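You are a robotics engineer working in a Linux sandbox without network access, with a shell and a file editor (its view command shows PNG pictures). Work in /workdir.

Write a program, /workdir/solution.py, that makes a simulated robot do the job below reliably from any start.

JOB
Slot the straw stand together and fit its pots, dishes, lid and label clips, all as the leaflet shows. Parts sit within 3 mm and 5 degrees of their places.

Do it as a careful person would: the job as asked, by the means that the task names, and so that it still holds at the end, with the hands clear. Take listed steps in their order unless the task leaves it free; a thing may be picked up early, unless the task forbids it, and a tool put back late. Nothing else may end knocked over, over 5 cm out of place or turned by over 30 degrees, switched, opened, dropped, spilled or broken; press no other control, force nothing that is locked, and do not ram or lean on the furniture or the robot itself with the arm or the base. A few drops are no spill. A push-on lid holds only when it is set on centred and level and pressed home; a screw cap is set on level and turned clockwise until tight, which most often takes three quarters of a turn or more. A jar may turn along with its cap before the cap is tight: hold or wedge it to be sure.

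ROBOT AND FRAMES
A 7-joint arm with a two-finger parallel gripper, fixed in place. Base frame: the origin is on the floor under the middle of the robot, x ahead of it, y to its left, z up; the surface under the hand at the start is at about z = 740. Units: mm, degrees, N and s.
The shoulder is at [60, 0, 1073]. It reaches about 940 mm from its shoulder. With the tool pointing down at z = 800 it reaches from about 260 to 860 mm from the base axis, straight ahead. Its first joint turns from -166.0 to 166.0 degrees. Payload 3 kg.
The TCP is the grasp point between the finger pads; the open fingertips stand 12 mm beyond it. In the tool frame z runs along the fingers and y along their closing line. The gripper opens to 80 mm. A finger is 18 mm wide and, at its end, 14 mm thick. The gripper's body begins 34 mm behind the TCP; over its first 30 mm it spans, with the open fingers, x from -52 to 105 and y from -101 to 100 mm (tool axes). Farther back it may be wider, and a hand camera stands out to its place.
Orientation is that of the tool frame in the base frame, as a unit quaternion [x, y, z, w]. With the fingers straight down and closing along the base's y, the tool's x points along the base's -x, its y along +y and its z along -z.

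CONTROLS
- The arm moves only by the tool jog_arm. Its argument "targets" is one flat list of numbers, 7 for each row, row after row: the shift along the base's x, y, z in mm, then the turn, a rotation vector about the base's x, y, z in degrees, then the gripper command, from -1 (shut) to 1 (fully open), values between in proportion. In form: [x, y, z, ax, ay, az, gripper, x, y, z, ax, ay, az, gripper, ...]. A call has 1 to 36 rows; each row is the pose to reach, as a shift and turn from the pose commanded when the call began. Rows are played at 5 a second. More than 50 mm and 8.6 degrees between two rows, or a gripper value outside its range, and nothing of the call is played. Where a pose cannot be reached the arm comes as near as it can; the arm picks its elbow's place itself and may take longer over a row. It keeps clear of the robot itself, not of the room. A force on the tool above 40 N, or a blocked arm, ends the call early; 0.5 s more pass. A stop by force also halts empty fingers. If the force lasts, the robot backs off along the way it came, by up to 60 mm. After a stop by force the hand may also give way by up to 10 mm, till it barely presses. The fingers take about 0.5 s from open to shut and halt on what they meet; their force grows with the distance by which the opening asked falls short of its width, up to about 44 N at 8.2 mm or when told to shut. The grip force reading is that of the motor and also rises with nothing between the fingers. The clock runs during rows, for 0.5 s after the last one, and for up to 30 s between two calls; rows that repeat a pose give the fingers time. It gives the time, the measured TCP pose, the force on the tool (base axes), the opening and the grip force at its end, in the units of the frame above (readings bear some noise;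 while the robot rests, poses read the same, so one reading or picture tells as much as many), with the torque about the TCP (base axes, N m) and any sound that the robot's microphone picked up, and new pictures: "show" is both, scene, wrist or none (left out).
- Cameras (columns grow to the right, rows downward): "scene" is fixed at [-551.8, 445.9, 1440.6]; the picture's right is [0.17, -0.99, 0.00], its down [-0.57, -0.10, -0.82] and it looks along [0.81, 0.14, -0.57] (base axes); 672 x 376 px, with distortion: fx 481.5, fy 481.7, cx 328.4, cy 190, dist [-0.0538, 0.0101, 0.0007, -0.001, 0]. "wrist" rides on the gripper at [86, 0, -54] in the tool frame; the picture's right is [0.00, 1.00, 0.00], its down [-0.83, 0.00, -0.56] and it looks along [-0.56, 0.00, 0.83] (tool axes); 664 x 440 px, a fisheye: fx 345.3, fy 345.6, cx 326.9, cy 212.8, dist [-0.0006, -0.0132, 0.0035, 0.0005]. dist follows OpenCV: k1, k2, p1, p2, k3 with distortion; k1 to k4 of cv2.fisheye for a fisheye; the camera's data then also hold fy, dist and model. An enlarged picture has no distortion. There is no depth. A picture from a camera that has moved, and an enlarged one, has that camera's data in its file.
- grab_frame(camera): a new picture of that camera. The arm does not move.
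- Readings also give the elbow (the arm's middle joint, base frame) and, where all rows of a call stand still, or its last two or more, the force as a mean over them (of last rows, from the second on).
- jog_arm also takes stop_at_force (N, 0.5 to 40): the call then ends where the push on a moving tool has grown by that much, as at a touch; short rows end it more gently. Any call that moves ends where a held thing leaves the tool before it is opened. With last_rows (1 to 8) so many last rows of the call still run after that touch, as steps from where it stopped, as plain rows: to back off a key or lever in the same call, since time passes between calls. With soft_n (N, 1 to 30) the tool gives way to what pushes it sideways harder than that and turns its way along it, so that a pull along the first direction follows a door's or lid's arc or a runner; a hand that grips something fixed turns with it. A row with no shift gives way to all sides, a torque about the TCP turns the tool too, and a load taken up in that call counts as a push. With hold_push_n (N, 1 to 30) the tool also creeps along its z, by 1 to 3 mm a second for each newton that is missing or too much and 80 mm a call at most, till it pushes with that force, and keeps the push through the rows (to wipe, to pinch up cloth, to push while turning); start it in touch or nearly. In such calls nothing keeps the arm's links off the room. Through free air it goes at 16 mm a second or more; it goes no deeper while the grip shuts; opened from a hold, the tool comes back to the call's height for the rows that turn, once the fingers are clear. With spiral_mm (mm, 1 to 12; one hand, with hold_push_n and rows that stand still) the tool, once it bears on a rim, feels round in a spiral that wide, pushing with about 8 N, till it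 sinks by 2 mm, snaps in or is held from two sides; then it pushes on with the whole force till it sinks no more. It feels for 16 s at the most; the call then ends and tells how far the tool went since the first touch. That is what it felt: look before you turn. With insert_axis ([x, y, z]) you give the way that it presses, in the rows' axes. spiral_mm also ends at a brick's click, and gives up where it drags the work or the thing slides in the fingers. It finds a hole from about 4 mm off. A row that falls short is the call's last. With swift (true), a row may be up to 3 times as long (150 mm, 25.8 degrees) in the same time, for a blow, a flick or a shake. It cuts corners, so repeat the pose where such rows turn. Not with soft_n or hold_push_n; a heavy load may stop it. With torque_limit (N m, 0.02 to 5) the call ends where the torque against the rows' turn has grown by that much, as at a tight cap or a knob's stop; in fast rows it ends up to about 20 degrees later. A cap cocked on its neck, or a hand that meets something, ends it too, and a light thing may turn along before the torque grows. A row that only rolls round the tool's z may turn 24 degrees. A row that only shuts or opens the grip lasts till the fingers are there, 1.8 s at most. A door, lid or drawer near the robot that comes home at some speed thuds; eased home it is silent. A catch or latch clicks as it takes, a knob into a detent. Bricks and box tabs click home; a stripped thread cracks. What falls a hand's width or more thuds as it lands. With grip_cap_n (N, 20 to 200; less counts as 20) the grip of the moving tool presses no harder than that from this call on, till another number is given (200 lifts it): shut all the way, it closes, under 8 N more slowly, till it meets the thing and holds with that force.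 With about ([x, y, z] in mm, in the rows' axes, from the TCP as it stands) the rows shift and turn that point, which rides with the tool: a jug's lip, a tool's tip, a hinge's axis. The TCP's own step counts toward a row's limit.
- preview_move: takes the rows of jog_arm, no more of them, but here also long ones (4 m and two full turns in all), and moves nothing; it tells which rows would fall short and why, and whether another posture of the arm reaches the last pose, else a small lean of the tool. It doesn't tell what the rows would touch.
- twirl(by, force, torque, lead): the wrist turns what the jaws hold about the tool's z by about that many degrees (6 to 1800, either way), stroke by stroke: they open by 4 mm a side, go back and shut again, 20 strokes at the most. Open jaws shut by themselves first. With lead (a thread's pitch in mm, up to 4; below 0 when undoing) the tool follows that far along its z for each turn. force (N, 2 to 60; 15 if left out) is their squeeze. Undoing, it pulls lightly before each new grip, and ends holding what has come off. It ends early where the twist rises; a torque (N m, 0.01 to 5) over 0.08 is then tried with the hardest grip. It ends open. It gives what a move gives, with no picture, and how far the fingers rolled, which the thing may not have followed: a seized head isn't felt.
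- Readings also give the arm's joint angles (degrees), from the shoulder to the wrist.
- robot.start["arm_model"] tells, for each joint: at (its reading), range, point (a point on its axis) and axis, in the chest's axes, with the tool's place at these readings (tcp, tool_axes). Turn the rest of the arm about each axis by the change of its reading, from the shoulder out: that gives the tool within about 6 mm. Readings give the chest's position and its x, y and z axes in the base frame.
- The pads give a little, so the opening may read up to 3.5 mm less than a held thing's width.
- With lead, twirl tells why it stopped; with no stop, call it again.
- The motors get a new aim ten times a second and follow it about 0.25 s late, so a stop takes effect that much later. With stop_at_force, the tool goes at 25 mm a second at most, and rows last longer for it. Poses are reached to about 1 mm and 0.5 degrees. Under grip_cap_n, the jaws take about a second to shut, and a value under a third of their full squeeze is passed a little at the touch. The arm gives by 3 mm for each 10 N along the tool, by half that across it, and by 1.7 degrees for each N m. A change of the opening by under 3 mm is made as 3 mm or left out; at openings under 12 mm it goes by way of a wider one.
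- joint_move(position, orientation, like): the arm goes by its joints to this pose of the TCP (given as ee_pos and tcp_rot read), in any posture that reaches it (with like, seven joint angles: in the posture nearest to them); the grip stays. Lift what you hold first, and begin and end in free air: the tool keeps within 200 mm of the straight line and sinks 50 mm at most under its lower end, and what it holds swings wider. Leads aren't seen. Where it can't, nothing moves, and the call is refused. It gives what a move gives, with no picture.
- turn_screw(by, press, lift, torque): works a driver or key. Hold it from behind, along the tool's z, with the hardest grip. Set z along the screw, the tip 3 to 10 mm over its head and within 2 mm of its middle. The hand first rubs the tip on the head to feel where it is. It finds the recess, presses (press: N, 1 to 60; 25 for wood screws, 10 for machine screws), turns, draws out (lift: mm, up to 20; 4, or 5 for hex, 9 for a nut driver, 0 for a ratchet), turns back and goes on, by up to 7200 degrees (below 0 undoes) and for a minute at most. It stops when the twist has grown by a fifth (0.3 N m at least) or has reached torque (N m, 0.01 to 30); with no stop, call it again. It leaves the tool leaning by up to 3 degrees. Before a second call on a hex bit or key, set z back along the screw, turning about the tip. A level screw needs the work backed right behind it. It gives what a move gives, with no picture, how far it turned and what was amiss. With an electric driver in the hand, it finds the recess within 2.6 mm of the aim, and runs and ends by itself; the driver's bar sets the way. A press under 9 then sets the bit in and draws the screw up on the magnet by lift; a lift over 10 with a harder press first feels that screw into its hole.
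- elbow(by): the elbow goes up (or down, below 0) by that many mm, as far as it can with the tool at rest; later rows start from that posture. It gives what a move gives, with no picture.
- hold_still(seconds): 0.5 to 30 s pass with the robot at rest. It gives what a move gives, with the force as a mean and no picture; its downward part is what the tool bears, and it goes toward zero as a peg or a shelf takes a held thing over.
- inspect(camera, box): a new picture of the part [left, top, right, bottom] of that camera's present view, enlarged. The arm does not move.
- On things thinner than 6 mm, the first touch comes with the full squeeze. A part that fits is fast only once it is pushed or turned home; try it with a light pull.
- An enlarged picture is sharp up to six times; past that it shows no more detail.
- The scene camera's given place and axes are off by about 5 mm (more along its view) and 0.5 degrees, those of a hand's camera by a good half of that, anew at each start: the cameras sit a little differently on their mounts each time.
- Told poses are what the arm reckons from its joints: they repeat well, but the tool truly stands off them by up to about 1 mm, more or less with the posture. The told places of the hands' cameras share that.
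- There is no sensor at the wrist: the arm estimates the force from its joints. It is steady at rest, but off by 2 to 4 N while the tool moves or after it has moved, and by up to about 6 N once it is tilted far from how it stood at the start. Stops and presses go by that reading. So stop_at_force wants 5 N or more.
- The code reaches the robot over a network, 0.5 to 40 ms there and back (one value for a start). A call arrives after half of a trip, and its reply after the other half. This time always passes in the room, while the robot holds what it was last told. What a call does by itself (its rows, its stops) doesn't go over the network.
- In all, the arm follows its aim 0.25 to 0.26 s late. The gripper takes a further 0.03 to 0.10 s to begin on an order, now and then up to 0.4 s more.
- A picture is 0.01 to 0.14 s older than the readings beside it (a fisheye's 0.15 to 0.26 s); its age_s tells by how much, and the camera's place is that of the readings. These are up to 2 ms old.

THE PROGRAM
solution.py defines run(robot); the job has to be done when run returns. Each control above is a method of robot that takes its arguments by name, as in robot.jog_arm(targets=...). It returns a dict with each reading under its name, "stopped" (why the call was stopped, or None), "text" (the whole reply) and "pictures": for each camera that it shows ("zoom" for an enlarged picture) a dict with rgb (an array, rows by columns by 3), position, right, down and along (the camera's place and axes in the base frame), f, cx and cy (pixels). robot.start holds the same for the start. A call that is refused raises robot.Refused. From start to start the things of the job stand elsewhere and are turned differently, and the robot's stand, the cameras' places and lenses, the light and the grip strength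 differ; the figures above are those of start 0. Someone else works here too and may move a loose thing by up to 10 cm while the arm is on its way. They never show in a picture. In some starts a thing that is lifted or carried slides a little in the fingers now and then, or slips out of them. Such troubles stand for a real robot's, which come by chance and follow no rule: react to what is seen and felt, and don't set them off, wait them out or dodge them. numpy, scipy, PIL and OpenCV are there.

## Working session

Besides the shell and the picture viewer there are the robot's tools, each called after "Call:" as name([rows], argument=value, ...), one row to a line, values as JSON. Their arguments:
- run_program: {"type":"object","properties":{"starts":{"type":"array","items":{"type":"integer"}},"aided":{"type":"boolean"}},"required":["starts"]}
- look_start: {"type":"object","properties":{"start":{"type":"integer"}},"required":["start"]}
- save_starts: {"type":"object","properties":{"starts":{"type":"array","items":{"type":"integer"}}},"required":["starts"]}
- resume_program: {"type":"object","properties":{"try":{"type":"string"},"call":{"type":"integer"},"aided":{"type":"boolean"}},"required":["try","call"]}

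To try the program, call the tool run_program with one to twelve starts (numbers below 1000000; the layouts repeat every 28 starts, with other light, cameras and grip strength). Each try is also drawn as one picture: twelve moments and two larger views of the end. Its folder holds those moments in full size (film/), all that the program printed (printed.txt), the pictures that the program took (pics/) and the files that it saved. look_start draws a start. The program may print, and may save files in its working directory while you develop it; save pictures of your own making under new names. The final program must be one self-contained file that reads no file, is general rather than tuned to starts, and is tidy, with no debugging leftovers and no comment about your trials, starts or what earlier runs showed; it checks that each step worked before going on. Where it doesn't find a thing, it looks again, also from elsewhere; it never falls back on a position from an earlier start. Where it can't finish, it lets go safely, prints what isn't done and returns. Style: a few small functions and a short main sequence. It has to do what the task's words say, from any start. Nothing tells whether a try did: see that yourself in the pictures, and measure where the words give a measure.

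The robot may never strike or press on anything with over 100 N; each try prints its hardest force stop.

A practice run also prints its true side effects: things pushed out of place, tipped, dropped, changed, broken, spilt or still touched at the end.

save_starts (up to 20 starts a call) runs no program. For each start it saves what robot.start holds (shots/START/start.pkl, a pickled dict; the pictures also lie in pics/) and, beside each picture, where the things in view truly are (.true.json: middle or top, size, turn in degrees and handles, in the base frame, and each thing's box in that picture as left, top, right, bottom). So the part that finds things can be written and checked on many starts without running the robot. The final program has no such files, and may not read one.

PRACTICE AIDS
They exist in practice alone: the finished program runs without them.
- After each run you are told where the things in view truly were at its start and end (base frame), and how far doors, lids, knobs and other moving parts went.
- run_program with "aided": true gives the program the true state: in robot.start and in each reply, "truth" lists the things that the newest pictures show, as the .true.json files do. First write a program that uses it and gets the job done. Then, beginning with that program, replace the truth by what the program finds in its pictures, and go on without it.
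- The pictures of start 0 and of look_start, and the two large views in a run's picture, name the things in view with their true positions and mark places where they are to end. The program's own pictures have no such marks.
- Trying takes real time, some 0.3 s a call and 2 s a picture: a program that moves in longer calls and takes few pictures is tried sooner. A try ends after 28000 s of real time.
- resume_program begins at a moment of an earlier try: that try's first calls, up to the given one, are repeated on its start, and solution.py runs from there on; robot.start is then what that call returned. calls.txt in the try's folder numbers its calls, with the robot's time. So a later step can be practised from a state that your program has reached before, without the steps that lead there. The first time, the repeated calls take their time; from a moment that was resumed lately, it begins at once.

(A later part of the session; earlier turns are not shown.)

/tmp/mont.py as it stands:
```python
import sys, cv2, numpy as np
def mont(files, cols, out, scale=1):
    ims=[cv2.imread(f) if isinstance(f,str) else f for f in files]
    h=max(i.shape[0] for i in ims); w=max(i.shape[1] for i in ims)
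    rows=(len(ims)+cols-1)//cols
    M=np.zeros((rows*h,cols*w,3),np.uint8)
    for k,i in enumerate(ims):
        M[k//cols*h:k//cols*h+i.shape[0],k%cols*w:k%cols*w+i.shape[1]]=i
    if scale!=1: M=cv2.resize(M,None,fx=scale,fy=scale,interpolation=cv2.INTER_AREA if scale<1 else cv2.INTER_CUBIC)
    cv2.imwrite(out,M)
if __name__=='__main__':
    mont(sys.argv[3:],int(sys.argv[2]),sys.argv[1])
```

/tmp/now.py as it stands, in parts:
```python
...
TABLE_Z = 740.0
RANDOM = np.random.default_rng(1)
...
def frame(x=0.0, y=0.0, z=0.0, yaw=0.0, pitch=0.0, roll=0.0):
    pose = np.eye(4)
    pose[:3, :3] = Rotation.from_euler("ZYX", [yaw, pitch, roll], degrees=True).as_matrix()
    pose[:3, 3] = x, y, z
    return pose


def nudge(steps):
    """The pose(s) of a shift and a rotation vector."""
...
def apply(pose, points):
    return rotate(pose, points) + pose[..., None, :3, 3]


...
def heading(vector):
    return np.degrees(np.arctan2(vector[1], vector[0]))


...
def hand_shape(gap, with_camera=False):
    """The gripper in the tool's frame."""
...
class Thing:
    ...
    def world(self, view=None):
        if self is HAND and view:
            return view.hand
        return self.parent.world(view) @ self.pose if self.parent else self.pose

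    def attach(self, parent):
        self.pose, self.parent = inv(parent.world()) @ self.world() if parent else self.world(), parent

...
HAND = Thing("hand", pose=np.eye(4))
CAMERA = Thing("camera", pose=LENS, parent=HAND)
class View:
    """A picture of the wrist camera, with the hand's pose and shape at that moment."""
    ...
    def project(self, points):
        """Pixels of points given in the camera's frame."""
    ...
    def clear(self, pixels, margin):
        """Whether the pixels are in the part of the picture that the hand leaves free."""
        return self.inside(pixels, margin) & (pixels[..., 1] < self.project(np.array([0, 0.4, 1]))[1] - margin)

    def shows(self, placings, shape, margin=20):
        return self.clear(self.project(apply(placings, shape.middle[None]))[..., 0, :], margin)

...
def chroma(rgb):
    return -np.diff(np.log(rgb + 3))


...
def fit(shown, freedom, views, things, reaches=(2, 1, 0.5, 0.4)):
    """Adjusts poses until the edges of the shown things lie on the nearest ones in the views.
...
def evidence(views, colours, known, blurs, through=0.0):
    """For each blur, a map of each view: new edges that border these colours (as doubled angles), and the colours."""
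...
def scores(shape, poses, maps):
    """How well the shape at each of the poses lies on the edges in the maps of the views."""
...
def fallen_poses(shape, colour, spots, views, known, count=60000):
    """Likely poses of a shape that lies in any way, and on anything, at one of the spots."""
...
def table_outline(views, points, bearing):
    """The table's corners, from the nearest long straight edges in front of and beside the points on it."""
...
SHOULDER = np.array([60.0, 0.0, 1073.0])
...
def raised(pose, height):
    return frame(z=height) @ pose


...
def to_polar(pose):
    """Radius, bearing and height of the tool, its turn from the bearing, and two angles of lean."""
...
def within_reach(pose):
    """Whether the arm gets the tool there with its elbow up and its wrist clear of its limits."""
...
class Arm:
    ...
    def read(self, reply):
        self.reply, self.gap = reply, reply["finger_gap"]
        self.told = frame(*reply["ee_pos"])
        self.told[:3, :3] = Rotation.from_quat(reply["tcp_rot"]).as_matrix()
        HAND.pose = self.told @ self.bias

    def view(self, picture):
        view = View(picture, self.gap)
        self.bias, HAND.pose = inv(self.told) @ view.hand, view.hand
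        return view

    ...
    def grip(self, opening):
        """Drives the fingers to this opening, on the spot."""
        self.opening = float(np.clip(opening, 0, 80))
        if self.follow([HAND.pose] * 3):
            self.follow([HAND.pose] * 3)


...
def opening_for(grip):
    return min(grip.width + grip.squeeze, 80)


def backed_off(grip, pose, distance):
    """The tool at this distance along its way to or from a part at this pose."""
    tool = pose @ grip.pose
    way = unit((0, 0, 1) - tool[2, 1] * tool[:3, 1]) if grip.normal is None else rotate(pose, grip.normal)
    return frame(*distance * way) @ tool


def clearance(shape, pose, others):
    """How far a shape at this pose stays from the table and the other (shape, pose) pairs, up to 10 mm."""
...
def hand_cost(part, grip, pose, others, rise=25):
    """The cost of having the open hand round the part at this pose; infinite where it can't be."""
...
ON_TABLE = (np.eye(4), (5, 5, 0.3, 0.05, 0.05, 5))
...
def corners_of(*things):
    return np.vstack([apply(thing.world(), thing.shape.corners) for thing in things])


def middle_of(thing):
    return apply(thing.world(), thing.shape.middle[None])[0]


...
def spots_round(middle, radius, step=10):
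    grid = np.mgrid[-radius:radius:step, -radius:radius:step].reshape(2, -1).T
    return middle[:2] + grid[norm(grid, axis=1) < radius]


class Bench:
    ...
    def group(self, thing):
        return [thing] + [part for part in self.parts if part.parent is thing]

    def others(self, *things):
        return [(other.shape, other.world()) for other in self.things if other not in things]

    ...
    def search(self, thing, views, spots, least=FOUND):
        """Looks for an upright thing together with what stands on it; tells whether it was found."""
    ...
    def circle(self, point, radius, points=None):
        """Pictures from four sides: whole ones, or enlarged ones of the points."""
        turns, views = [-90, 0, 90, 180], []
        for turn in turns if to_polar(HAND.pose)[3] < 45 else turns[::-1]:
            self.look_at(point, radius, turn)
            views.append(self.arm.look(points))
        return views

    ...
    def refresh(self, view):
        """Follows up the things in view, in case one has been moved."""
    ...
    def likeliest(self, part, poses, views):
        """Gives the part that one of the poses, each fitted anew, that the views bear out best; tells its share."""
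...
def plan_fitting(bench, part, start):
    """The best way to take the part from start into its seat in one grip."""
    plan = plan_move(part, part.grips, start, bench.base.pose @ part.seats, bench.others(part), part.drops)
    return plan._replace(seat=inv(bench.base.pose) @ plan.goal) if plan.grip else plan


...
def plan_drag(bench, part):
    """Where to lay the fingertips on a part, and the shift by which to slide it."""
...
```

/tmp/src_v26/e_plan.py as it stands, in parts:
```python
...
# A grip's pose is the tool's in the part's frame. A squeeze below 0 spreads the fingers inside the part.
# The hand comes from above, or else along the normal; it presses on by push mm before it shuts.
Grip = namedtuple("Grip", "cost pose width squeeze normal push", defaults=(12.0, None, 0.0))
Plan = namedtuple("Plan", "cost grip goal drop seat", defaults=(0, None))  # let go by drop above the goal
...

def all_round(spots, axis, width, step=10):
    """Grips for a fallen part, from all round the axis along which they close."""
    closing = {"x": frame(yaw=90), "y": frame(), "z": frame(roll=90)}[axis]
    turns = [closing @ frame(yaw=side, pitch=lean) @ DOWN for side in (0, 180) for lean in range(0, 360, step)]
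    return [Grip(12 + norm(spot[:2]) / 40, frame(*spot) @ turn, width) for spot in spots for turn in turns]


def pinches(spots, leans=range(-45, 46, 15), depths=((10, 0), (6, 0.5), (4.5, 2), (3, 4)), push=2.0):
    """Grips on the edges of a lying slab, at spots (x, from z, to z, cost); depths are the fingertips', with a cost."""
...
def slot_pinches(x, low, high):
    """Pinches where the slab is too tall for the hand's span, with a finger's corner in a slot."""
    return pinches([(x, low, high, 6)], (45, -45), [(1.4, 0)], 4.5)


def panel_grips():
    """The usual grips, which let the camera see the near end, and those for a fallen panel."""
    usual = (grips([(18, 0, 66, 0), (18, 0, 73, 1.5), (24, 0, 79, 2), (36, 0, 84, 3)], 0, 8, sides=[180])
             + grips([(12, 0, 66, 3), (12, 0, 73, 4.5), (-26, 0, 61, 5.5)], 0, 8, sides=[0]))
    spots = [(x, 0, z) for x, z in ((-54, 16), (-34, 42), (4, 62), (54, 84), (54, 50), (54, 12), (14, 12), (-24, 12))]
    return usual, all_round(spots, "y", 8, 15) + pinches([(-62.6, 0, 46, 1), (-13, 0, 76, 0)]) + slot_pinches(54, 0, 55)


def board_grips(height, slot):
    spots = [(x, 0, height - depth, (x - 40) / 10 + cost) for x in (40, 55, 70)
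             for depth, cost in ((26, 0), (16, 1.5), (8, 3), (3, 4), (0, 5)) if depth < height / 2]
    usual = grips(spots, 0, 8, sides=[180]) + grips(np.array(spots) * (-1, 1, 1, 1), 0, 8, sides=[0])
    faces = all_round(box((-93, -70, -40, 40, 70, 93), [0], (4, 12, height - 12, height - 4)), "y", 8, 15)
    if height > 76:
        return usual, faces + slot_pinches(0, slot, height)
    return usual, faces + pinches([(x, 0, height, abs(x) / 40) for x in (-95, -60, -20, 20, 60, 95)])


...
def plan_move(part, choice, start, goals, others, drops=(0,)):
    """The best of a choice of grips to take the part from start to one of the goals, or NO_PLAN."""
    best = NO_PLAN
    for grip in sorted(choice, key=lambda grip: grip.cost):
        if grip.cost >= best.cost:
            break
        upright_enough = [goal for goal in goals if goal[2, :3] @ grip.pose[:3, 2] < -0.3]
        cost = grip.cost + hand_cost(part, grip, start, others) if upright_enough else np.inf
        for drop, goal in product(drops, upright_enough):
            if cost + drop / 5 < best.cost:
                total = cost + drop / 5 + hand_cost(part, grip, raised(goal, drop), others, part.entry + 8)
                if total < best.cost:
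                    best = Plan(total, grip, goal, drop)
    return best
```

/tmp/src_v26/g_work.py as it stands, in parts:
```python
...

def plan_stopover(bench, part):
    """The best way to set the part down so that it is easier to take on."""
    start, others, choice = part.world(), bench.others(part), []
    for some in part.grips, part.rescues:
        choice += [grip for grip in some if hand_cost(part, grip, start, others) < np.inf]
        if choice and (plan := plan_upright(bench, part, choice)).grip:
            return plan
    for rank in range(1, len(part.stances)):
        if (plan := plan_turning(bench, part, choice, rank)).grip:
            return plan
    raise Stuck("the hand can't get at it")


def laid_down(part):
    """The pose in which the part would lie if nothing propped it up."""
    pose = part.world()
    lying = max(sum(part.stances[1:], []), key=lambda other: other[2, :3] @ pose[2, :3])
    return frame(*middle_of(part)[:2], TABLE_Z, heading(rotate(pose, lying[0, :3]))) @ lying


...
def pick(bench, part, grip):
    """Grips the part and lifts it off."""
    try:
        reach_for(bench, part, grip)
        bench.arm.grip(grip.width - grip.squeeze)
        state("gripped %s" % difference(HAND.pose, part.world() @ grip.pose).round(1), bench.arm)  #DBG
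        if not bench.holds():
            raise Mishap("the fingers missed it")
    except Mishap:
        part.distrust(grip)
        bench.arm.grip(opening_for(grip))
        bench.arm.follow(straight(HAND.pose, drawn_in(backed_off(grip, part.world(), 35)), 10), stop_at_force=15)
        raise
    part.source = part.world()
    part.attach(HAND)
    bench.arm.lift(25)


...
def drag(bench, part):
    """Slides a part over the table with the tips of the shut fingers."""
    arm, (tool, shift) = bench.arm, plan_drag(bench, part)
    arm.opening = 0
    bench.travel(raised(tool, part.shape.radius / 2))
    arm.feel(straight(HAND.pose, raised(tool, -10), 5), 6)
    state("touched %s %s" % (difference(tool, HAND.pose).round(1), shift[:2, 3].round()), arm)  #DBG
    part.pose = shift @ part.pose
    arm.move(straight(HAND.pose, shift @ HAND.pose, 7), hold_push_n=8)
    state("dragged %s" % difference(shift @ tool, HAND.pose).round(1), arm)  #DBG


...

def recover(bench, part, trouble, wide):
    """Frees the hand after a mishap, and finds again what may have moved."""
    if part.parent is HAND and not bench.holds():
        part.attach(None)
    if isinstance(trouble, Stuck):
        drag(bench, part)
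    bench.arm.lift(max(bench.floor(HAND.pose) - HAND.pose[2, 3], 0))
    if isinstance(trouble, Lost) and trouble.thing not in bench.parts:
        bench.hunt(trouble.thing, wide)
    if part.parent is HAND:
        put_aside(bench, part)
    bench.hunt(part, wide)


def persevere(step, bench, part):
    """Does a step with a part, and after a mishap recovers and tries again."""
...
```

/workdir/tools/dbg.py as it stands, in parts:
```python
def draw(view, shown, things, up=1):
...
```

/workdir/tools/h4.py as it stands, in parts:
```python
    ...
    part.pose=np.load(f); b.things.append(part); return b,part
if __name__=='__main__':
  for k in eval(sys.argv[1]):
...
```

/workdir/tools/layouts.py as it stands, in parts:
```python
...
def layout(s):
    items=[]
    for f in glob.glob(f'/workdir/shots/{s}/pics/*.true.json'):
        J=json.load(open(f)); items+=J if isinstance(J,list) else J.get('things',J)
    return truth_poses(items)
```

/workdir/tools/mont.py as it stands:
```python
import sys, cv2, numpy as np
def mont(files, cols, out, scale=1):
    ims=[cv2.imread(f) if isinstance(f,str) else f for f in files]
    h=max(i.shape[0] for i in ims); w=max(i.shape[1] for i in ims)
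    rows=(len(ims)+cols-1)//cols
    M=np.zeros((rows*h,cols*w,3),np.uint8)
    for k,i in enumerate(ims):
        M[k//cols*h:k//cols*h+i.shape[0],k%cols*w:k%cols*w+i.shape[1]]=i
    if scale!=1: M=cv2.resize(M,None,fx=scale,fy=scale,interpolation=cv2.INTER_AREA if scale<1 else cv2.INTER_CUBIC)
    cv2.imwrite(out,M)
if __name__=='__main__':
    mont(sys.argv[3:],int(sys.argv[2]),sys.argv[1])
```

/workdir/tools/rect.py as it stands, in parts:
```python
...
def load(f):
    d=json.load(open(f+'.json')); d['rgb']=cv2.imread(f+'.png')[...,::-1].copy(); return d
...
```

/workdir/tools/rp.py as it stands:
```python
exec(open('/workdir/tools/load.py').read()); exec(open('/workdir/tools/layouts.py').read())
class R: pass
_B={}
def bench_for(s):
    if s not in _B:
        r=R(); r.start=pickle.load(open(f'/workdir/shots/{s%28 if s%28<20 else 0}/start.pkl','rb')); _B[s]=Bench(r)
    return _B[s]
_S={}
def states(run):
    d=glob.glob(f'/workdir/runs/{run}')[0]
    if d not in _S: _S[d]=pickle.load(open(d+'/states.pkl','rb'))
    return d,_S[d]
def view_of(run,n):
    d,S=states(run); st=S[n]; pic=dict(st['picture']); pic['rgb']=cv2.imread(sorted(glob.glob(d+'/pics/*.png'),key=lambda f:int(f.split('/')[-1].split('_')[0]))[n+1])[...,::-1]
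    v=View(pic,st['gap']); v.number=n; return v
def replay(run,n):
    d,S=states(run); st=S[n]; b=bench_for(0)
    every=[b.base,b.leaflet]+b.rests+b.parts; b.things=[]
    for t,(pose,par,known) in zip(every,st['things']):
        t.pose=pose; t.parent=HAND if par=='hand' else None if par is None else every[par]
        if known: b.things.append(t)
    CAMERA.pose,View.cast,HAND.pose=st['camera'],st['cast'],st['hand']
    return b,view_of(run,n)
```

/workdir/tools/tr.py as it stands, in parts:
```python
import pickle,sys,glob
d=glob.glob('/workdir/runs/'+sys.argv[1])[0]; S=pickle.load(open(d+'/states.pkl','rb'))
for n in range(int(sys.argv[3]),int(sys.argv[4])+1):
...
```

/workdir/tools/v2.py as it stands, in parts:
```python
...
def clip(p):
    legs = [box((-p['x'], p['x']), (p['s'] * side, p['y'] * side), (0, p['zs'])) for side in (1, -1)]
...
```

View /tmp/m.png

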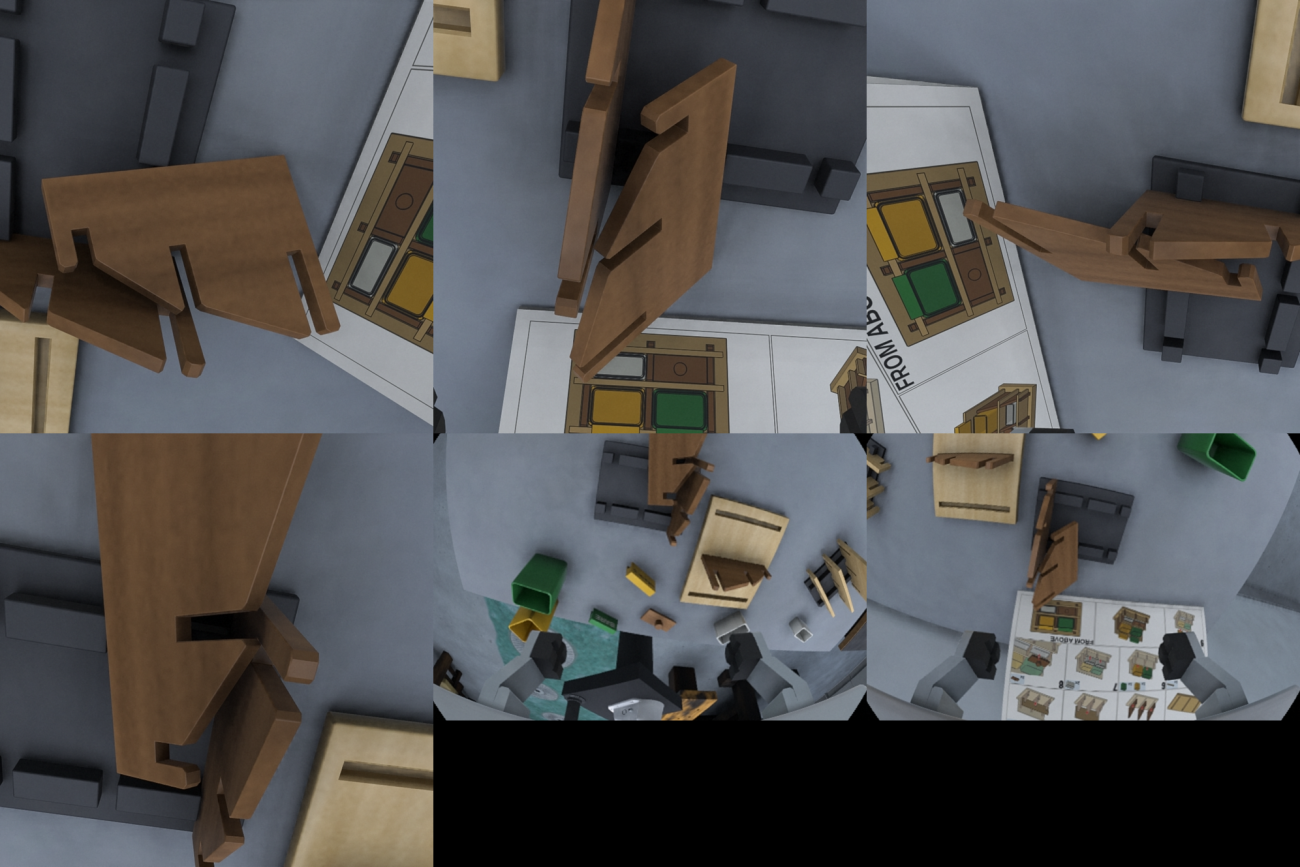

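```bash
cd /workdir && cat tools/load.py; cat runs/028_start26/pics/163_zoom.json | head -c 600; sed -i 's/{s%28 if s%28<20 else 0}/{s%28}/' tools/rp.py; cat > tools/s26.py <<'P'
exec(open('/workdir/tools/ev.py').read())
def file_view(path,gap=80):
    pic=json.load(open(path+'.json')); pic['rgb']=cv2.imread(path+'.png')[...,::-1]; return View(pic,gap)
def laid_out(s):
    """A bench with all things at their true places at start s."""
    b=bench_for(s); L=layout(s); b.things=[]; L['dish']=list(L['dish'])
    b.base.pose=L['base'][0]
    for t in b.rests: t.pose=L[t.name][0]
    if b.rests[0].pose[:3,0]@L['panel'][0][:3,0]<0: b.rests[0].pose=b.rests[0].pose@frame(yaw=180)
    if (inv(b.rests[1].pose)@L['tall board'][0])[1,3]<0: b.rests[1].pose=b.rests[1].pose@frame(yaw=180)
    for k,p in enumerate(b.parts):
        if k<6: p.parent,p.pose=b.rests[k//3],frame(0,52-52*(k%3),8)
        else: p.parent,p.pose=None,L[p.name].pop(0)
    b.things=[b.base]+b.rests+b.parts
    if 'leaflet' in L: b.leaflet.pose=L['leaflet'][0]@frame(-24); b.things.append(b.leaflet)
    return b
P
cat > /tmp/a1.py <<'P'
exec(open('/workdir/tools/s26.py').read())
b=laid_out(26); D='/workdir/runs/028_start26/pics/'
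names=sorted(f[:-4].split('/')[-1] for f in glob.glob(D+'*.png')); print(names[:30])
sweep=[file_view(D+n) for n in names if 'wrist' in n][1:8]
View.cast = chroma(np.median(np.vstack([view.rgb[20:280, 200:460] for view in sweep]), (0, 1)))
cal=[file_view(D+n) for n in names if 'zoom' in n][:5]
print(fit([b.base],{b.base: ON_TABLE, CAMERA: (np.eye(4), (3, 3, 3, 0.4, 0.4, 0.4))}, cal, b.things, (8, 6, 5, 4, 3, 2, 1.2, 0.8, 0.5, 0.4, 0.4)))
b.things=[t for t in b.things if t is not b.leaflet]
print(b.search(b.leaflet,sweep,spots_round(SHOULDER,1150),0.15), middle_of(b.leaflet))
b.table=table_outline(sweep,corners_of(*b.things),b.bearing)
b.base.pose=frame(538,492,740,-130); b.parts[0].parent,b.parts[0].pose=b.base,frame(0,0,8,-90)
print([middle_of(p).round() for p in b.parts[:3]])
if norm(middle_of(b.parts[2])[:2]-(502,646))>20: b.parts[2].pose=frame(0,52,8)
p=b.parts[1]; p.attach(None); b.things.remove(p)
wide=[file_view(D+n+'_wrist') for n in ('146','150','155','159')]; close=[file_view(D+n+'_zoom') for n in ('163','167','172','176')]
print(b.likeliest(p,list(fallen_poses(p.shape,p.colour,spots_round(np.array([526,710]),100),wide,b.things)),wide), b.likeliest(p,[p.pose],close))
b.things.append(p); print(middle_of(p),np.degrees(np.arccos(p.pose[2,2])),p.pose.round(2))
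pickle.dump(([(t.pose,t.parent and t.parent.name) for t in [b.base,b.leaflet]+b.rests+b.parts],b.table,CAMERA.pose,View.cast),open('/tmp/s26.pkl','wb'))
P
OMP_NUM_THREADS=1 python3 /tmp/a1.py 2>&1 | grep -v "pose " | tail -20
```

```text
import glob, sys, pickle, time
sys.path.insert(0, '/workdir/tools')
from mont import mont
for _f in sorted(glob.glob('/workdir/src/*.py')) + ['/workdir/tools/dbg.py']:
    exec(compile(open(_f).read(), _f, 'exec'))
np.set_printoptions(precision=2, suppress=True, linewidth=200)
def log(*w): print('    ', *w)
def note(tag, share, change, view, shown, bench): print('  ', tag, shown[0].name, round(share, 2), np.round(change, 2))
{"position": [429.8, 716.9, 985.6], "right": [0.5506, 0.8348, 0.005], "down": [0.6898, -0.4583, 0.5605], "along": [0.4702, -0.3052, -0.8282], "f": 622.9, "cx": 151.0, "cy": 511.7, "age_s": 0.16}['000_scene', '000_wrist', '004_wrist', '007_wrist', '011_wrist', '014_wrist', '018_wrist', '021_wrist', '025_wrist', '029_zoom', '032_zoom', '037_zoom', '042_zoom', '047_zoom', '054_wrist', '057_zoom', '068_zoom', '071_zoom', '082_zoom', '087_wrist', '090_zoom', '099_wrist', '104_wrist', '108_wrist', '113_wrist', '117_zoom', '121_zoom', '126_zoom', '130_zoom', '133_wrist']
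0.9925880172946263
     search leaflet [0.42] [1035.   64.  740.] 10
True [520.33 927.64 872.5 ]
[array([538., 492., 798.]), array([461., 681., 798.]), array([500., 647., 798.])]
0.8736517719568567 0.9891808346213292
[526.57 710.91 794.73] 46.922481190675995 [[  0.5   -0.51   0.7  491.52]
 [  0.82   0.53  -0.21 721.19]
 [ -0.27   0.68   0.68 760.58]
 [  0.     0.     0.     1.  ]]
```

```bash
cd /workdir && cat >> tools/s26.py <<'P'
def state26():
    b=bench_for(26); every=[b.base,b.leaflet]+b.rests+b.parts; rows,b.table,CAMERA.pose,View.cast=pickle.load(open('/tmp/s26.pkl','rb'))
    for t,(pose,par) in zip(every,rows): t.pose,t.parent=pose,par and [x for x in every if x.name==par][0]
    b.things=every; return b
P
cat > /tmp/a2.py <<'P'
exec(open('/workdir/tools/s26.py').read())
from collections import Counter
b=state26(); p=b.parts[1]; W=p.world()
def why(p,grip,others):
    tool=W@grip.pose; lean=np.degrees(np.arccos(np.clip(-tool[2,2],-1,1)))
    if lean>72: return 'lean'
    if not (within_reach(tool) and within_reach(raised(tool,25))): return 'reach'
    hand=hand_shape(round(opening_for(grip)),True)
    bad=[t.name for t in b.things if min(clearance(hand,raised(backed_off(grip,W,back),up),[(t.shape,t.world())]) for back,up in ((0,0),(15,0),(35,0),(35,30),(35,60)))<=1.8]
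    return 'table' if len(bad)>8 else tuple(bad)
print(Counter(why(p,g,b.others(p)) for g in p.grips)); print(Counter((why(p,g,b.others(p)),round(g.width)) for g in p.rescues))
print([ (round(hand_cost(p,g,W,b.others(p,b.parts[2])),1),g.pose[:3,3].round(),round(g.width)) for g in p.grips+p.rescues if hand_cost(p,g,W,b.others(p,b.parts[2]))<np.inf][:10])
q=b.parts[2]; print('neighbour',plan_fitting(b,q,q.world()).cost)
P
OMP_NUM_THREADS=1 python3 /tmp/a2.py 2>&1 | tail -20 | cut -c1-900
```

```text
Counter({'reach': 119, 'lean': 14, ('panel',): 11, ('base', 'panel'): 2, ('panel', 'panel'): 1})
Counter({('lean', 8): 256, ('lean', 45): 120, ('reach', 8): 108, ('reach', 45): 80, ('lean', 46): 64, ('lean', 76): 64, ('lean', 75): 60, ('reach', 75): 44, ('reach', 76): 40, ('reach', 46): 36, ('lean', 43): 32, ('reach', 43): 19, (('panel',), 45): 15, ('table', 8): 12, (('panel rest', 'panel'), 46): 12, ('lean', 54): 10, ('table', 45): 9, ('lean', 55): 6, ('reach', 54): 6, (('base', 'panel'), 8): 5, (('panel rest', 'panel', 'panel'), 76): 5, (('panel rest', 'panel', 'panel'), 75): 4, ('table', 75): 4, (('panel', 'panel'), 43): 3, (('panel rest', 'panel'), 76): 3, (('panel',), 8): 2, ('reach', 55): 2, (('base', 'panel', 'panel'), 8): 1, (('panel',), 43): 1, ('table', 43): 1})
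[(np.float64(0.5), array([-26.,   0.,  61.]), 8), (np.float64(1.1), array([-26.,   0.,  61.]), 8), (np.float64(0.7), array([-65.,   5.,  26.]), 45), (np.float64(0.7), array([-61.,   5.,  26.]), 45), (np.float64(3.3), array([-57.,   4.,  25.]), 45), (np.float64(3.4), array([-57.,   8.,  25.]), 45), (np.float64(0.4), array([-65.,   9.,  26.]), 45), (np.float64(0.5), array([-61.,   9.,  26.]), 45), (np.float64(3.1), array([-57.,   8.,  25.]), 45), (np.float64(3.4), array([-57.,   9.,  25.]), 45)]
neighbour 3.2577289290828384
```

```bash
cd /workdir && cat > /tmp/a3.py <<'P'
exec(open('/workdir/tools/s26.py').read())
b=laid_out(26); D='/workdir/runs/028_start2014/pics/'
names=sorted(f[:-4].split('/')[-1] for f in glob.glob(D+'*.png')); print(' '.join(names[28:50]))
sweep=[file_view(D+n) for n in names if 'wrist' in n][1:8]
View.cast = chroma(np.median(np.vstack([view.rgb[20:280, 200:460] for view in sweep]), (0, 1)))
cal=[file_view(D+n) for n in names if 'zoom' in n][:5]
print(fit([b.base],{b.base: ON_TABLE, CAMERA: (np.eye(4), (3, 3, 3, 0.4, 0.4, 0.4))}, cal, b.things, (8, 6, 5, 4, 3, 2, 1.2, 0.8, 0.5, 0.4, 0.4)))
b.things=[t for t in b.things if t is not b.leaflet]
b.search(b.leaflet,sweep,spots_round(SHOULDER,1150),0.15)
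b.table=table_outline(sweep,corners_of(*b.things),b.bearing)
b.base.pose=frame(536,494,740,-130)
for p in b.parts[:3]: p.parent,p.pose=b.base,p.seat
pickle.dump(([(t.pose,t.parent and t.parent.name) for t in [b.base,b.leaflet]+b.rests+b.parts],b.table,CAMERA.pose,View.cast),open('/tmp/s2014.pkl','wb'))
p=b.parts[3]; tool,shift=plan_drag(b,p); print(to_polar(tool),shift[:2,3]); p.pose=shift@p.pose; print('believed',middle_of(p))
k=[i for i in range(28,len(names)) if all('wrist' in n for n in names[i:i+4])][0]; print(names[k:k+8])
views=[file_view(D+n) for n in names[k:k+4]]; close=[file_view(D+n) for n in names[k+4:k+8]]
near = np.r_[middle_of(p)[:2], TABLE_Z + 30]; p.attach(None); b.things.remove(p); b.refresh(views[0]); print(middle_of(b.rests[1]),heading(b.rests[1].pose[:,0]))
print(b.likeliest(p,list(fallen_poses(p.shape,p.colour,spots_round(near,280),views,b.things)),views))
mont([cv2.resize(draw(v,[p,*b.group(b.rests[1])],b.things),None,fx=s,fy=s) for v,s in zip(views+close,[.65]*4+[.43]*4)],3,'/tmp/m.png')
P
OMP_NUM_THREADS=1 python3 /tmp/a3.py 2>&1 | tail -32 | cut -c1-400
```

```text
138_zoom 149_wrist 153_wrist 158_wrist 162_wrist 166_zoom 169_zoom 172_zoom 176_zoom 180_wrist 184_wrist 189_wrist 193_wrist 198_wrist 201_wrist 204_wrist 207_wrist 210_wrist 213_wrist 217_wrist 222_zoom 225_zoom
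0.9692214846107423
     search leaflet [0.31] [1031.   64.  740.] 11
[822.87  17.04 826.91 150.   -22.5   38.97] [80. 20.]
believed [874.02 249.45 808.  ]
['149_wrist', '153_wrist', '158_wrist', '162_wrist', '166_zoom', '169_zoom', '172_zoom', '176_zoom']
     refresh base 0.88 [-1.81  0.83  0.31]
     refresh board rest 0.27 [-0.23  0.27 -0.96]
     search board rest [0.61] [808.  20. 740.] -86
     refreshed board rest [ 39.47 -19.46  24.99]
     refresh dish 0.72 [-1.08 -0.55  0.78]
     refresh dish 0.9 [-0.42  0.28  0.27]
     refresh yellow clip 0.95 [-0.8  -1.08  2.27]
[818.46 280.54 750.99] -45.006550391389105
0.0
```

```bash
cd /workdir && cat >> /tmp/a3.py <<'P'
true=b.rests[1].pose@frame(0,52,8); print('true',apply(true,p.shape.middle[None]))
P=fallen_poses(p.shape,p.colour,spots_round(near,280),views,b.things)
levels = evidence(views, [p.colour], b.things, (6.0, 3.0, 1.2), through=0.4)
for q in [true,*P]: print(apply(q,p.shape.middle[None])[0].round(),round(q[2,2],2),[scores(p.shape,q[None],m)[0].round(2) for m in levels],[v.shows(inv(CAMERA.world(v))@q,p.shape) for v in views], apply(q,p.shape.corners)[:,2].min().round())
print(b.likeliest(p,[true],views))
mont([cv2.resize(draw(v,[p,*b.group(b.rests[1])],b.things),None,fx=.9,fy=.9) for v in views],2,'/tmp/m.png')
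P
OMP_NUM_THREADS=1 python3 /tmp/a3.py 2>&1 | tail -13 | sed 's/np.float64//g; s/np\.//g' | cut -c1-200
```

```text
0.0
true [[855.23 317.3  808.  ]]
[855. 317. 808.] 1.0 [(0.22), (0.29), (0.37)] [True_, True_, True_, True_] 748.0
[863. 409. 786.] -0.26 [(0.43), (0.59), (0.82)] [False_, True_, True_, False_] 692.0
[883. 393. 783.] 0.78 [(0.4), (0.55), (0.77)] [False_, True_, True_, False_] 714.0
[881. 393. 784.] -0.53 [(0.41), (0.56), (0.76)] [False_, True_, True_, False_] 689.0
[868. 383. 806.] -0.45 [(0.41), (0.56), (0.75)] [False_, True_, True_, False_] 710.0
[882. 382. 794.] -0.51 [(0.41), (0.56), (0.75)] [False_, True_, True_, False_] 699.0
[899. 397. 763.] 0.8 [(0.42), (0.56), (0.75)] [False_, True_, True_, False_] 713.0
[883. 385. 795.] 0.74 [(0.39), (0.54), (0.74)] [False_, True_, True_, False_] 729.0
[879. 390. 789.] 0.72 [(0.39), (0.52), (0.74)] [False_, True_, True_, False_] 707.0
     pose 0.74 173 [856. 317. 807.] 1.0
0.7397622192866579
```

View /tmp/m.png

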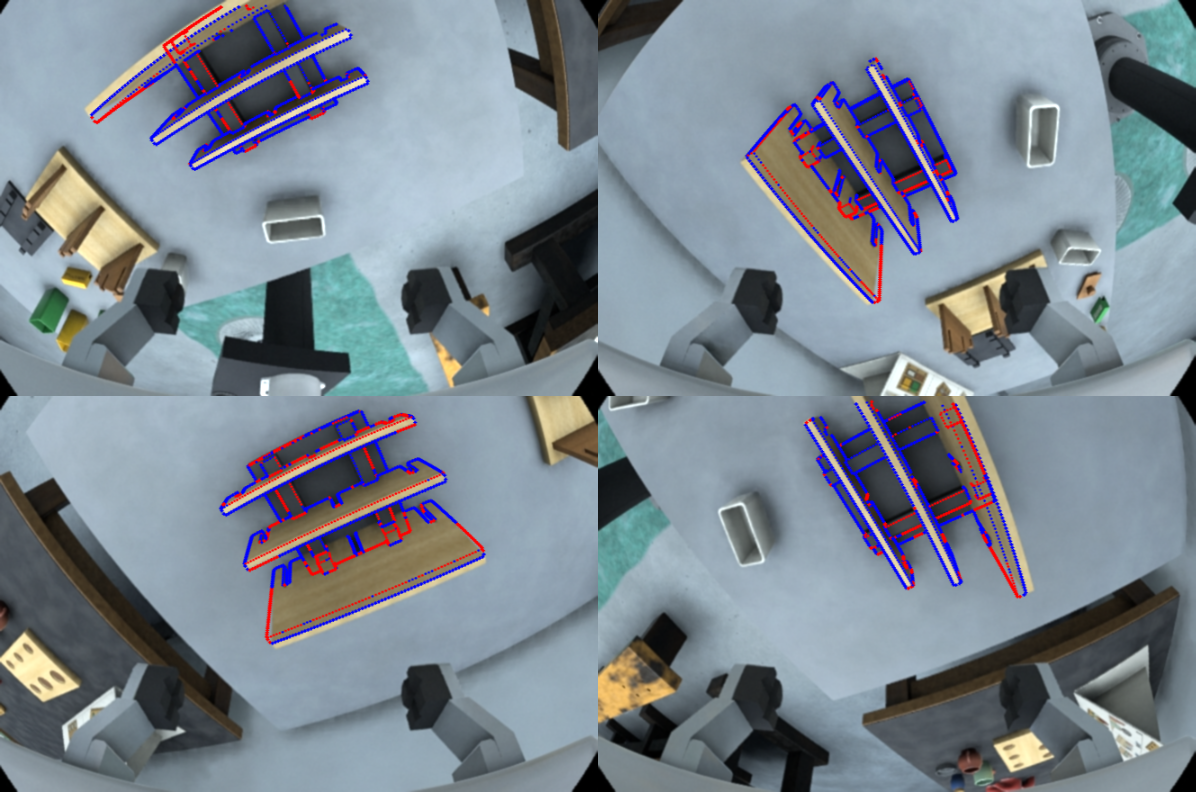

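```bash
cd /workdir && cat tools/hunts.py; for f in h5 h6 h7; do echo "--- $f"; cat tools/$f.py | cut -c1-220 | head -24; done; grep -l "located" runs/0*/printed.txt | grep -v -e 002 -e 009 | wc -l
```

```text
exec(open('/workdir/tools/ev.py').read())
def hunts(pattern):
    out=[]
    for d in sorted(glob.glob('/workdir/runs/'+pattern)):
        for l in open(d+'/printed.txt'):
            m=re.match(r'HUNT (\d+) ([a-z ]+) (\[.*?\]) (\[.*?\])',l)
            if m: out.append((d.split('/')[-1],int(m[1]),m[2],eval(m[3]),np.array(eval(m[4]))))
    return out
--- h5
__name__='x'
exec(open('/workdir/tools/h4.py').read())
sys.path.insert(0,'/workdir/tools'); from mont import mont
exec(open('/workdir/tools/dbg.py').read())
ims=[]
for k in eval(sys.argv[1]):
    run,i,name,nums,near=H[k]; b,part=found(k); views=[view_of(run,n) for n in nums]
    def dist(v): return norm(v.project(apply(v.placing(part),part.shape.middle[None]))[0]-(330,170))
    v=min(views,key=dist); im=draw(v,[part],b.things); c=v.project(apply(v.placing(part),part.shape.middle[None]))[0].astype(int)
    x0=np.clip(c[0]-150,0,364); y0=np.clip(c[1]-120,0,200); im=im[y0:y0+240,x0:x0+300].copy(); cv2.putText(im,str(k),(5,20),0,0.7,(0,0,255),2); ims.append(im)
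mont(ims,4,'/tmp/stuck.png',1.3)
--- h6
__name__='x'
exec(open('/workdir/tools/h4.py').read())
for k in eval(sys.argv[1]):
    b,part=found(k); others=b.others(part); middle=middle_of(part)
    print(k,part.name,'z',middle[2].round(),'r',to_polar(frame(*middle))[0].round(),'area',round(cv2.pointPolygonTest(b.area,middle[:2],True)),'clear now',clearance(part.shape,raised(part.world(),4),others).round(1))
    for length in (40,80):
        o=[]
        for angle in range(0,360,20):
            way=[frame(*rotate(frame(yaw=angle),np.array([a,0,0]))) for a in np.arange(length,0,-15)]
            o.append(min(clearance(part.shape,raised(s@part.world(),4),others) for s in way))
        print('  ',np.round(o).astype(int))
    print('   hand',[round(clearance(hand_shape(0,True),from_polar(*to_polar(frame(*middle+(0,0,16)))[:3],t),others)) for t in range(-90,181,15)])
--- h7
__name__='x'
exec(open('/workdir/tools/h4.py').read())
for k in eval(sys.argv[1]):
    b,part=found(k); others=b.others(part); start=part.world()
    choice=[g for g in part.rescues if hand_cost(part,g,start,others)<np.inf]
    print(k,len(choice),[(g.pose[:3,3].round().tolist(),round(np.degrees(np.arccos(-(start@g.pose)[2,2])))) for g in choice][:10])
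    for place in free_places(b,part):
        print(' place',place[:2,3].round(),to_polar(place)[0].round(),round(cdist(place[None,:2,3],taken(b,part)).min()),[len(stands_at(b,part,place,s)) for s in part.stances],[plan_move(part,choice,start,stands_at(b,par
34
```

```bash
cd /workdir && cat > tools/h8.py <<'P'
exec(open('/workdir/tools/s26.py').read())
def log(*w): pass
def cases():
    out=[]
    for d in sorted(glob.glob('/workdir/runs/0*')):
        run=d.split('/')[-1]
        if not 17<=int(run[:3])<=26 or not glob.glob(d+'/states.pkl'): continue
        S=states(run)[1]
        if len(glob.glob(d+'/pics/*.png'))<max(S,default=0)+2: continue
        for l in open(d+'/printed.txt'):
            m=re.match(r' +(\d+) located ([a-z ]+) (\d\.\d+) ',l)
            if m and all(int(m[1])-k in S for k in range(9)):
                n=int(m[1]); wide=S[n-8]['picture'].get('model')=='fisheye' and all(n-k in S and S[n-k]['picture'].get('model')=='fisheye' for k in range(4,15))
                out.append((run,n,m[2],wide))
    return out
def setup(case):
    run,n,name,wide=case; S=states(run)[1]; first=n-(14 if wide else 7)
    b,_=replay(run,n-3); gone=[p for p in b.parts if p not in b.things and p.name==name]
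    if not gone: return None
    p=gone[0]; k=b.parts.index(p); b,_=replay(run,first); near=middle_of(p); b,_=replay(run,n-3)
    T=[np.array(t['centre']) for j in range(first,n+1) for t in S[j]['truth'] or [] if t['name']==INV[name] and min(norm(middle_of(o)-t['centre']) for o in b.things)>6]
    if not T or norm(T[-1][:2]-near[:2])>270: return None
    return b,p,[view_of(run,j) for j in range(first,first+4)],spots_round(near,280),T[-1]
def case2014():
    b=bench_for(26); every=[b.base,b.leaflet]+b.rests+b.parts; rows,b.table,CAMERA.pose,View.cast=pickle.load(open('/tmp/s2014.pkl','rb'))
    for t,(pose,par) in zip(every,rows): t.pose,t.parent=pose,par and [x for x in every if x.name==par][0]
    b.rests[1].pose=frame(818.5,280.5,740,-45); p=b.parts[3]; p.attach(None); b.things=[t for t in every if t is not p]
    return b,p,[file_view('/workdir/runs/028_start2014/pics/%d_wrist'%j) for j in (149,153,158,162)],spots_round(np.array([874,249]),280),np.array([858,319,808])
if __name__=='__main__':
    exec(open(sys.argv[1]).read()); half=int(sys.argv[2]); res=[]
    for k,c in list(enumerate(['2014']*2+cases()))[half::2]:
        s=case2014() if c=='2014' else setup(c)
        if not s: continue
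        b,p,views,spots,T=s; t0=time.time()
        P=fallen_poses(p.shape,p.colour,spots,views,b.things); share=b.likeliest(p,list(P),views); e=norm(middle_of(p)-T); res.append(e)
        if e>10: print(k,c,'MISS %.0f share %.2f'%(e,share),T,flush=True)
    print('cases',len(res),'misses',sum(e>10 for e in res),'far',sum(e>30 for e in res))
P
echo "" > /tmp/v0.py; export OMP_NUM_THREADS=1; time (python3 tools/h8.py /tmp/v0.py 0 > /tmp/o0 2>&1 & python3 tools/h8.py /tmp/v0.py 1 > /tmp/o1 2>&1; wait); cat /tmp/o0 /tmp/o1 | cut -c1-150
```

```text
Still running in the background as job /tmp/bash_jobs.1000/142bf8ee47dc (pid 9580).
```

```bash
cd /workdir && python3 - <<'P'
p='src/e_plan.py'; s=open(p).read()
s=s.replace('''# The hand comes from above, or else along the normal; it presses on by push mm before it shuts.
Grip = namedtuple("Grip", "cost pose width squeeze normal push", defaults=(12.0, None, 0.0))''','''# The hand comes from above, or else along the normal; it presses on by push mm before it shuts,
# and in shutting it tips the part by tip degrees.
Grip = namedtuple("Grip", "cost pose width squeeze normal push tip", defaults=(12.0, None, 0.0, 0))''')
s=s.replace('''def all_round(spots, axis, width, step=10):''','''def tipping(usual, height):
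    """Grips that tip a standing slab toward the arm, for one that is too far off to be taken upright."""
    return [grip._replace(cost=grip.cost + 4 + 1.3 * abs(tip), pose=frame(roll=tip) @ grip.pose, tip=tip,
                          squeeze=grip.squeeze + 2 * height * np.radians(abs(tip)))
            for grip in usual if grip.cost < 5 for tip in (4, -4, 6, -6, 9, -9, 13, -13)]


def holding(grip):
    """The grip as it is once the fingers have shut."""
    return Grip(grip.cost, frame(roll=-grip.tip) @ grip.pose, grip.width) if grip.tip else grip


def all_round(spots, axis, width, step=10):''')
s=s.replace('''    return usual, all_round(spots, "y", 8, 15) + pinches([(-62.6, 0, 46, 1), (-13, 0, 76, 0)]) + slot_pinches(54, 0, 55)
''','''    edges = pinches([(-62.6, 0, 46, 1), (-13, 0, 76, 0)]) + slot_pinches(54, 0, 55)
    return usual + tipping(usual, 100), all_round(spots, "y", 8, 15) + edges
''')
s=s.replace('''    if height > 76:
        return usual, faces + slot_pinches(0, slot, height)
    return usual, faces + pinches([(x, 0, height, abs(x) / 40) for x in (-95, -60, -20, 20, 60, 95)])
''','''    edges = [(x, 0, height, abs(x) / 40) for x in (-95, -60, -20, 20, 60, 95)]
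    return usual + tipping(usual, height), faces + (slot_pinches(0, slot, height) if height > 76 else pinches(edges))
''')
s=s.replace('''hand_cost(part, grip, raised(goal, drop), others, part.entry + 8)''','''hand_cost(part, holding(grip), raised(goal, drop), others, part.entry + 8)''')
open(p,'w').write(s)
p='src/g_work.py'; s=open(p).read()
s=s.replace('''    part.source = part.world()
    part.attach(HAND)
''','''    part.source = part.world()
    part.pose, bench.grip = part.pose @ frame(roll=grip.tip), holding(grip)
    part.attach(HAND)
''')
s=s.replace('''def plan_stopover(bench, part):
    """The best way to set the part down so that it is easier to take on."""
    start, others, choice = part.world(), bench.others(part), []
    for some in part.grips, part.rescues:
        choice += [grip for grip in some if hand_cost(part, grip, start, others) < np.inf]
''','''def usable(bench, part, choice, *without):
    """Those of the grips that get at the part where it is, or that would without some things."""
    start, others = part.world(), bench.others(part, *without)
    return [grip for grip in choice if hand_cost(part, grip, start, others) < np.inf]


def plan_stopover(bench, part):
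    """The best way to set the part down so that it is easier to take on."""
    choice = []
    for some in part.grips, part.rescues:
        choice += usable(bench, part, some)
''')
s=s.replace('''def laid_down(part):''','''def in_the_way(bench, part):
    """The loose part, if there is one, whose removal lets the most grips get at this part."""
    near = [other for other in bench.parts if other is not part and other.parent is not bench.base
            and norm(middle_of(other) - middle_of(part)) < 250 and usable(bench, other, other.grips)]
    return max([None] + near, key=lambda other: len(usable(bench, part, part.grips + part.rescues, other)))


def laid_down(part):''')
s=s.replace('''    part.pose = shift @ part.pose
    arm.move''','''    part.pose, part.parent = shift @ part.world(), None
    arm.move''')
s=s.replace('''    if isinstance(trouble, Stuck):
        drag(bench, part)
''','''    if isinstance(trouble, Stuck):
        make_room(bench, part)
''')
s=s.replace('''def recover(bench, part, trouble, wide):''','''def make_room(bench, part):
    """Takes away what bars the way to the part, or else slides the part free."""
    if neighbour := in_the_way(bench, part):
        persevere(bring_in, bench, neighbour)
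    else:
        drag(bench, part)


def recover(bench, part, trouble, wide):''')
open(p,'w').write(s)
P
cat /tmp/o0 /tmp/o1 | cut -c1-150
```

```text
0 2014 MISS 62 share 0.48 [858 319 808]
8 ('020_start60', 47, 'medium board', False) MISS 18 share 0.84 [522. 454. 791.]
22 ('021_start65', 66, 'panel', False) MISS 293 share 0.62 [ 731. -246.  803.]
40 ('021_start69', 43, 'panel', False) MISS 113 share 0.81 [428. 414. 798.]
42 ('021_start69', 59, 'panel', False) MISS 129 share 0.86 [390. 407. 798.]
106 ('025_start92', 60, 'panel', True) MISS 337 share 0.45 [643.  76. 744.]
cases 48 misses 6 far 5
1 2014 MISS 62 share 0.48 [858 319 808]
41 ('021_start69', 51, 'panel', False) MISS 127 share 0.86 [414. 412. 798.]
105 ('025_start92', 45, 'panel', False) MISS 361 share 0.58 [643.  76. 744.]
cases 50 misses 3 far 3
```

```bash
cd /workdir && cat > /tmp/v1.py <<'P'
def aboveboard(shape, poses):
    poses[..., 2, 3] += np.maximum(TABLE_Z - apply(poses, shape.corners[::3])[..., 2].min(-1), 0)
    return poses
def climb(shape, poses, maps, pivot, spread, tries=40):
    for size in 0.78 ** np.arange(8):
        steps = RANDOM.normal(size=(len(poses), tries, 6)) * spread * size * (np.arange(tries) > 0)[:, None]
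        trials = aboveboard(shape, poses[:, None] @ pivot @ nudge(steps * (RANDOM.random(steps.shape) < 0.7)) @ inv(pivot))
        merit = scores(shape, trials.reshape(-1, 4, 4), maps).reshape(len(poses), -1)
        poses = trials[np.arange(len(poses)), merit.argmax(1)]
    return poses[np.argsort(-merit.max(1))]
P
cat > /tmp/a4.py <<'P'
__name__='x'
exec(open('/workdir/tools/h8.py').read()); exec(open('/tmp/v1.py').read())
C=['2014']*2+cases(); ims=[]
for k in (0,22,40,105,8):
    b,p,views,spots,T=case2014() if k==0 else setup(C[k])
    P=fallen_poses(p.shape,p.colour,spots,views,b.things); lv=evidence(views, [p.colour], b.things, (1.2,), through=0.4)[0]
    print(k,C[k],T,'near',spots.mean(0).round(),[int(v.clear(v.project(apply(inv(CAMERA.world(v)),T[None]*1.)),20)[0]) for v in views])
    for q in P[:4]: print('   ',apply(q,p.shape.middle[None])[0].round(),round(q[2,2],2),scores(p.shape,q[None],lv).round(2),[int(v.shows(inv(CAMERA.world(v))@q,p.shape)) for v in views])
    print('  ->',round(b.likeliest(p,list(P),views),2),middle_of(p).round())
    if k in (22,40,105): ims+=[cv2.resize(cv2.circle(draw(v,[p],b.things),tuple(v.project(apply(inv(CAMERA.world(v)),T[None]*1.))[0].astype(int).tolist()),8,(0,255,0),2),None,fx=.5,fy=.5) for v in views]
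mont(ims,4,'/tmp/m.png')
P
OMP_NUM_THREADS=1 python3 /tmp/a4.py 2>&1 | tail -40 | cut -c1-200
```

```text
0 2014 [858 319 808] near [874. 249.] [1, 1, 1, 1]
    [888. 384. 791.] -0.76 [0.78] [0, 1, 1, 0]
    [861. 392. 803.] -0.38 [0.78] [0, 1, 1, 0]
    [877. 380. 799.] 0.8 [0.77] [0, 1, 1, 0]
    [872. 386. 799.] -0.45 [0.76] [0, 1, 1, 0]
  -> 0.45 [873. 377. 806.]
22 ('021_start65', 66, 'panel', False) [ 731. -246.  803.] near [ 729. -246.] [1, 1, 1, 1]
    [ 713. -517.  894.] -0.43 [0.66] [0, 1, 0, 0]
    [ 708. -517.  893.] -0.36 [0.65] [0, 1, 0, 0]
    [ 730. -501.  901.] -0.24 [0.65] [0, 1, 0, 0]
    [ 689. -511.  896.] -0.49 [0.65] [0, 1, 0, 0]
  -> 0.69 [ 745. -535.  881.]
40 ('021_start69', 43, 'panel', False) [428. 414. 798.] near [500. 488.] [1, 1, 1, 1]
    [496. 494. 757.] 0.0 [0.67] [1, 1, 1, 1]
    [501. 495. 774.] -0.02 [0.37] [1, 1, 1, 1]
    [515. 514. 799.] -0.04 [0.31] [1, 1, 1, 1]
    [497. 494. 770.] -0.51 [0.31] [1, 1, 1, 1]
  -> 0.81 [496. 494. 755.]
105 ('025_start92', 45, 'panel', False) [643.  76. 744.] near [702.  40.] [1, 1, 1, 1]
    [948. -98. 768.] -0.55 [0.7] [0, 0, 1, 1]
    [ 915. -130.  769.] -0.51 [0.7] [0, 0, 1, 1]
    [954. -94. 765.] -0.64 [0.69] [0, 0, 1, 1]
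    [ 909. -122.  774.] -0.56 [0.68] [0, 0, 1, 1]
  -> 0.52 [948. -96. 768.]
8 ('020_start60', 47, 'medium board', False) [522. 454. 791.] near [523. 454.] [1, 1, 1, 1]
    [510. 454. 794.] 0.93 [0.26] [1, 1, 1, 1]
    [533. 454. 793.] 0.94 [0.26] [1, 1, 1, 1]
    [511. 456. 793.] 0.94 [0.26] [1, 1, 1, 1]
    [533. 454. 793.] 0.94 [0.25] [1, 1, 1, 1]
  -> 0.79 [506. 465. 783.]
```

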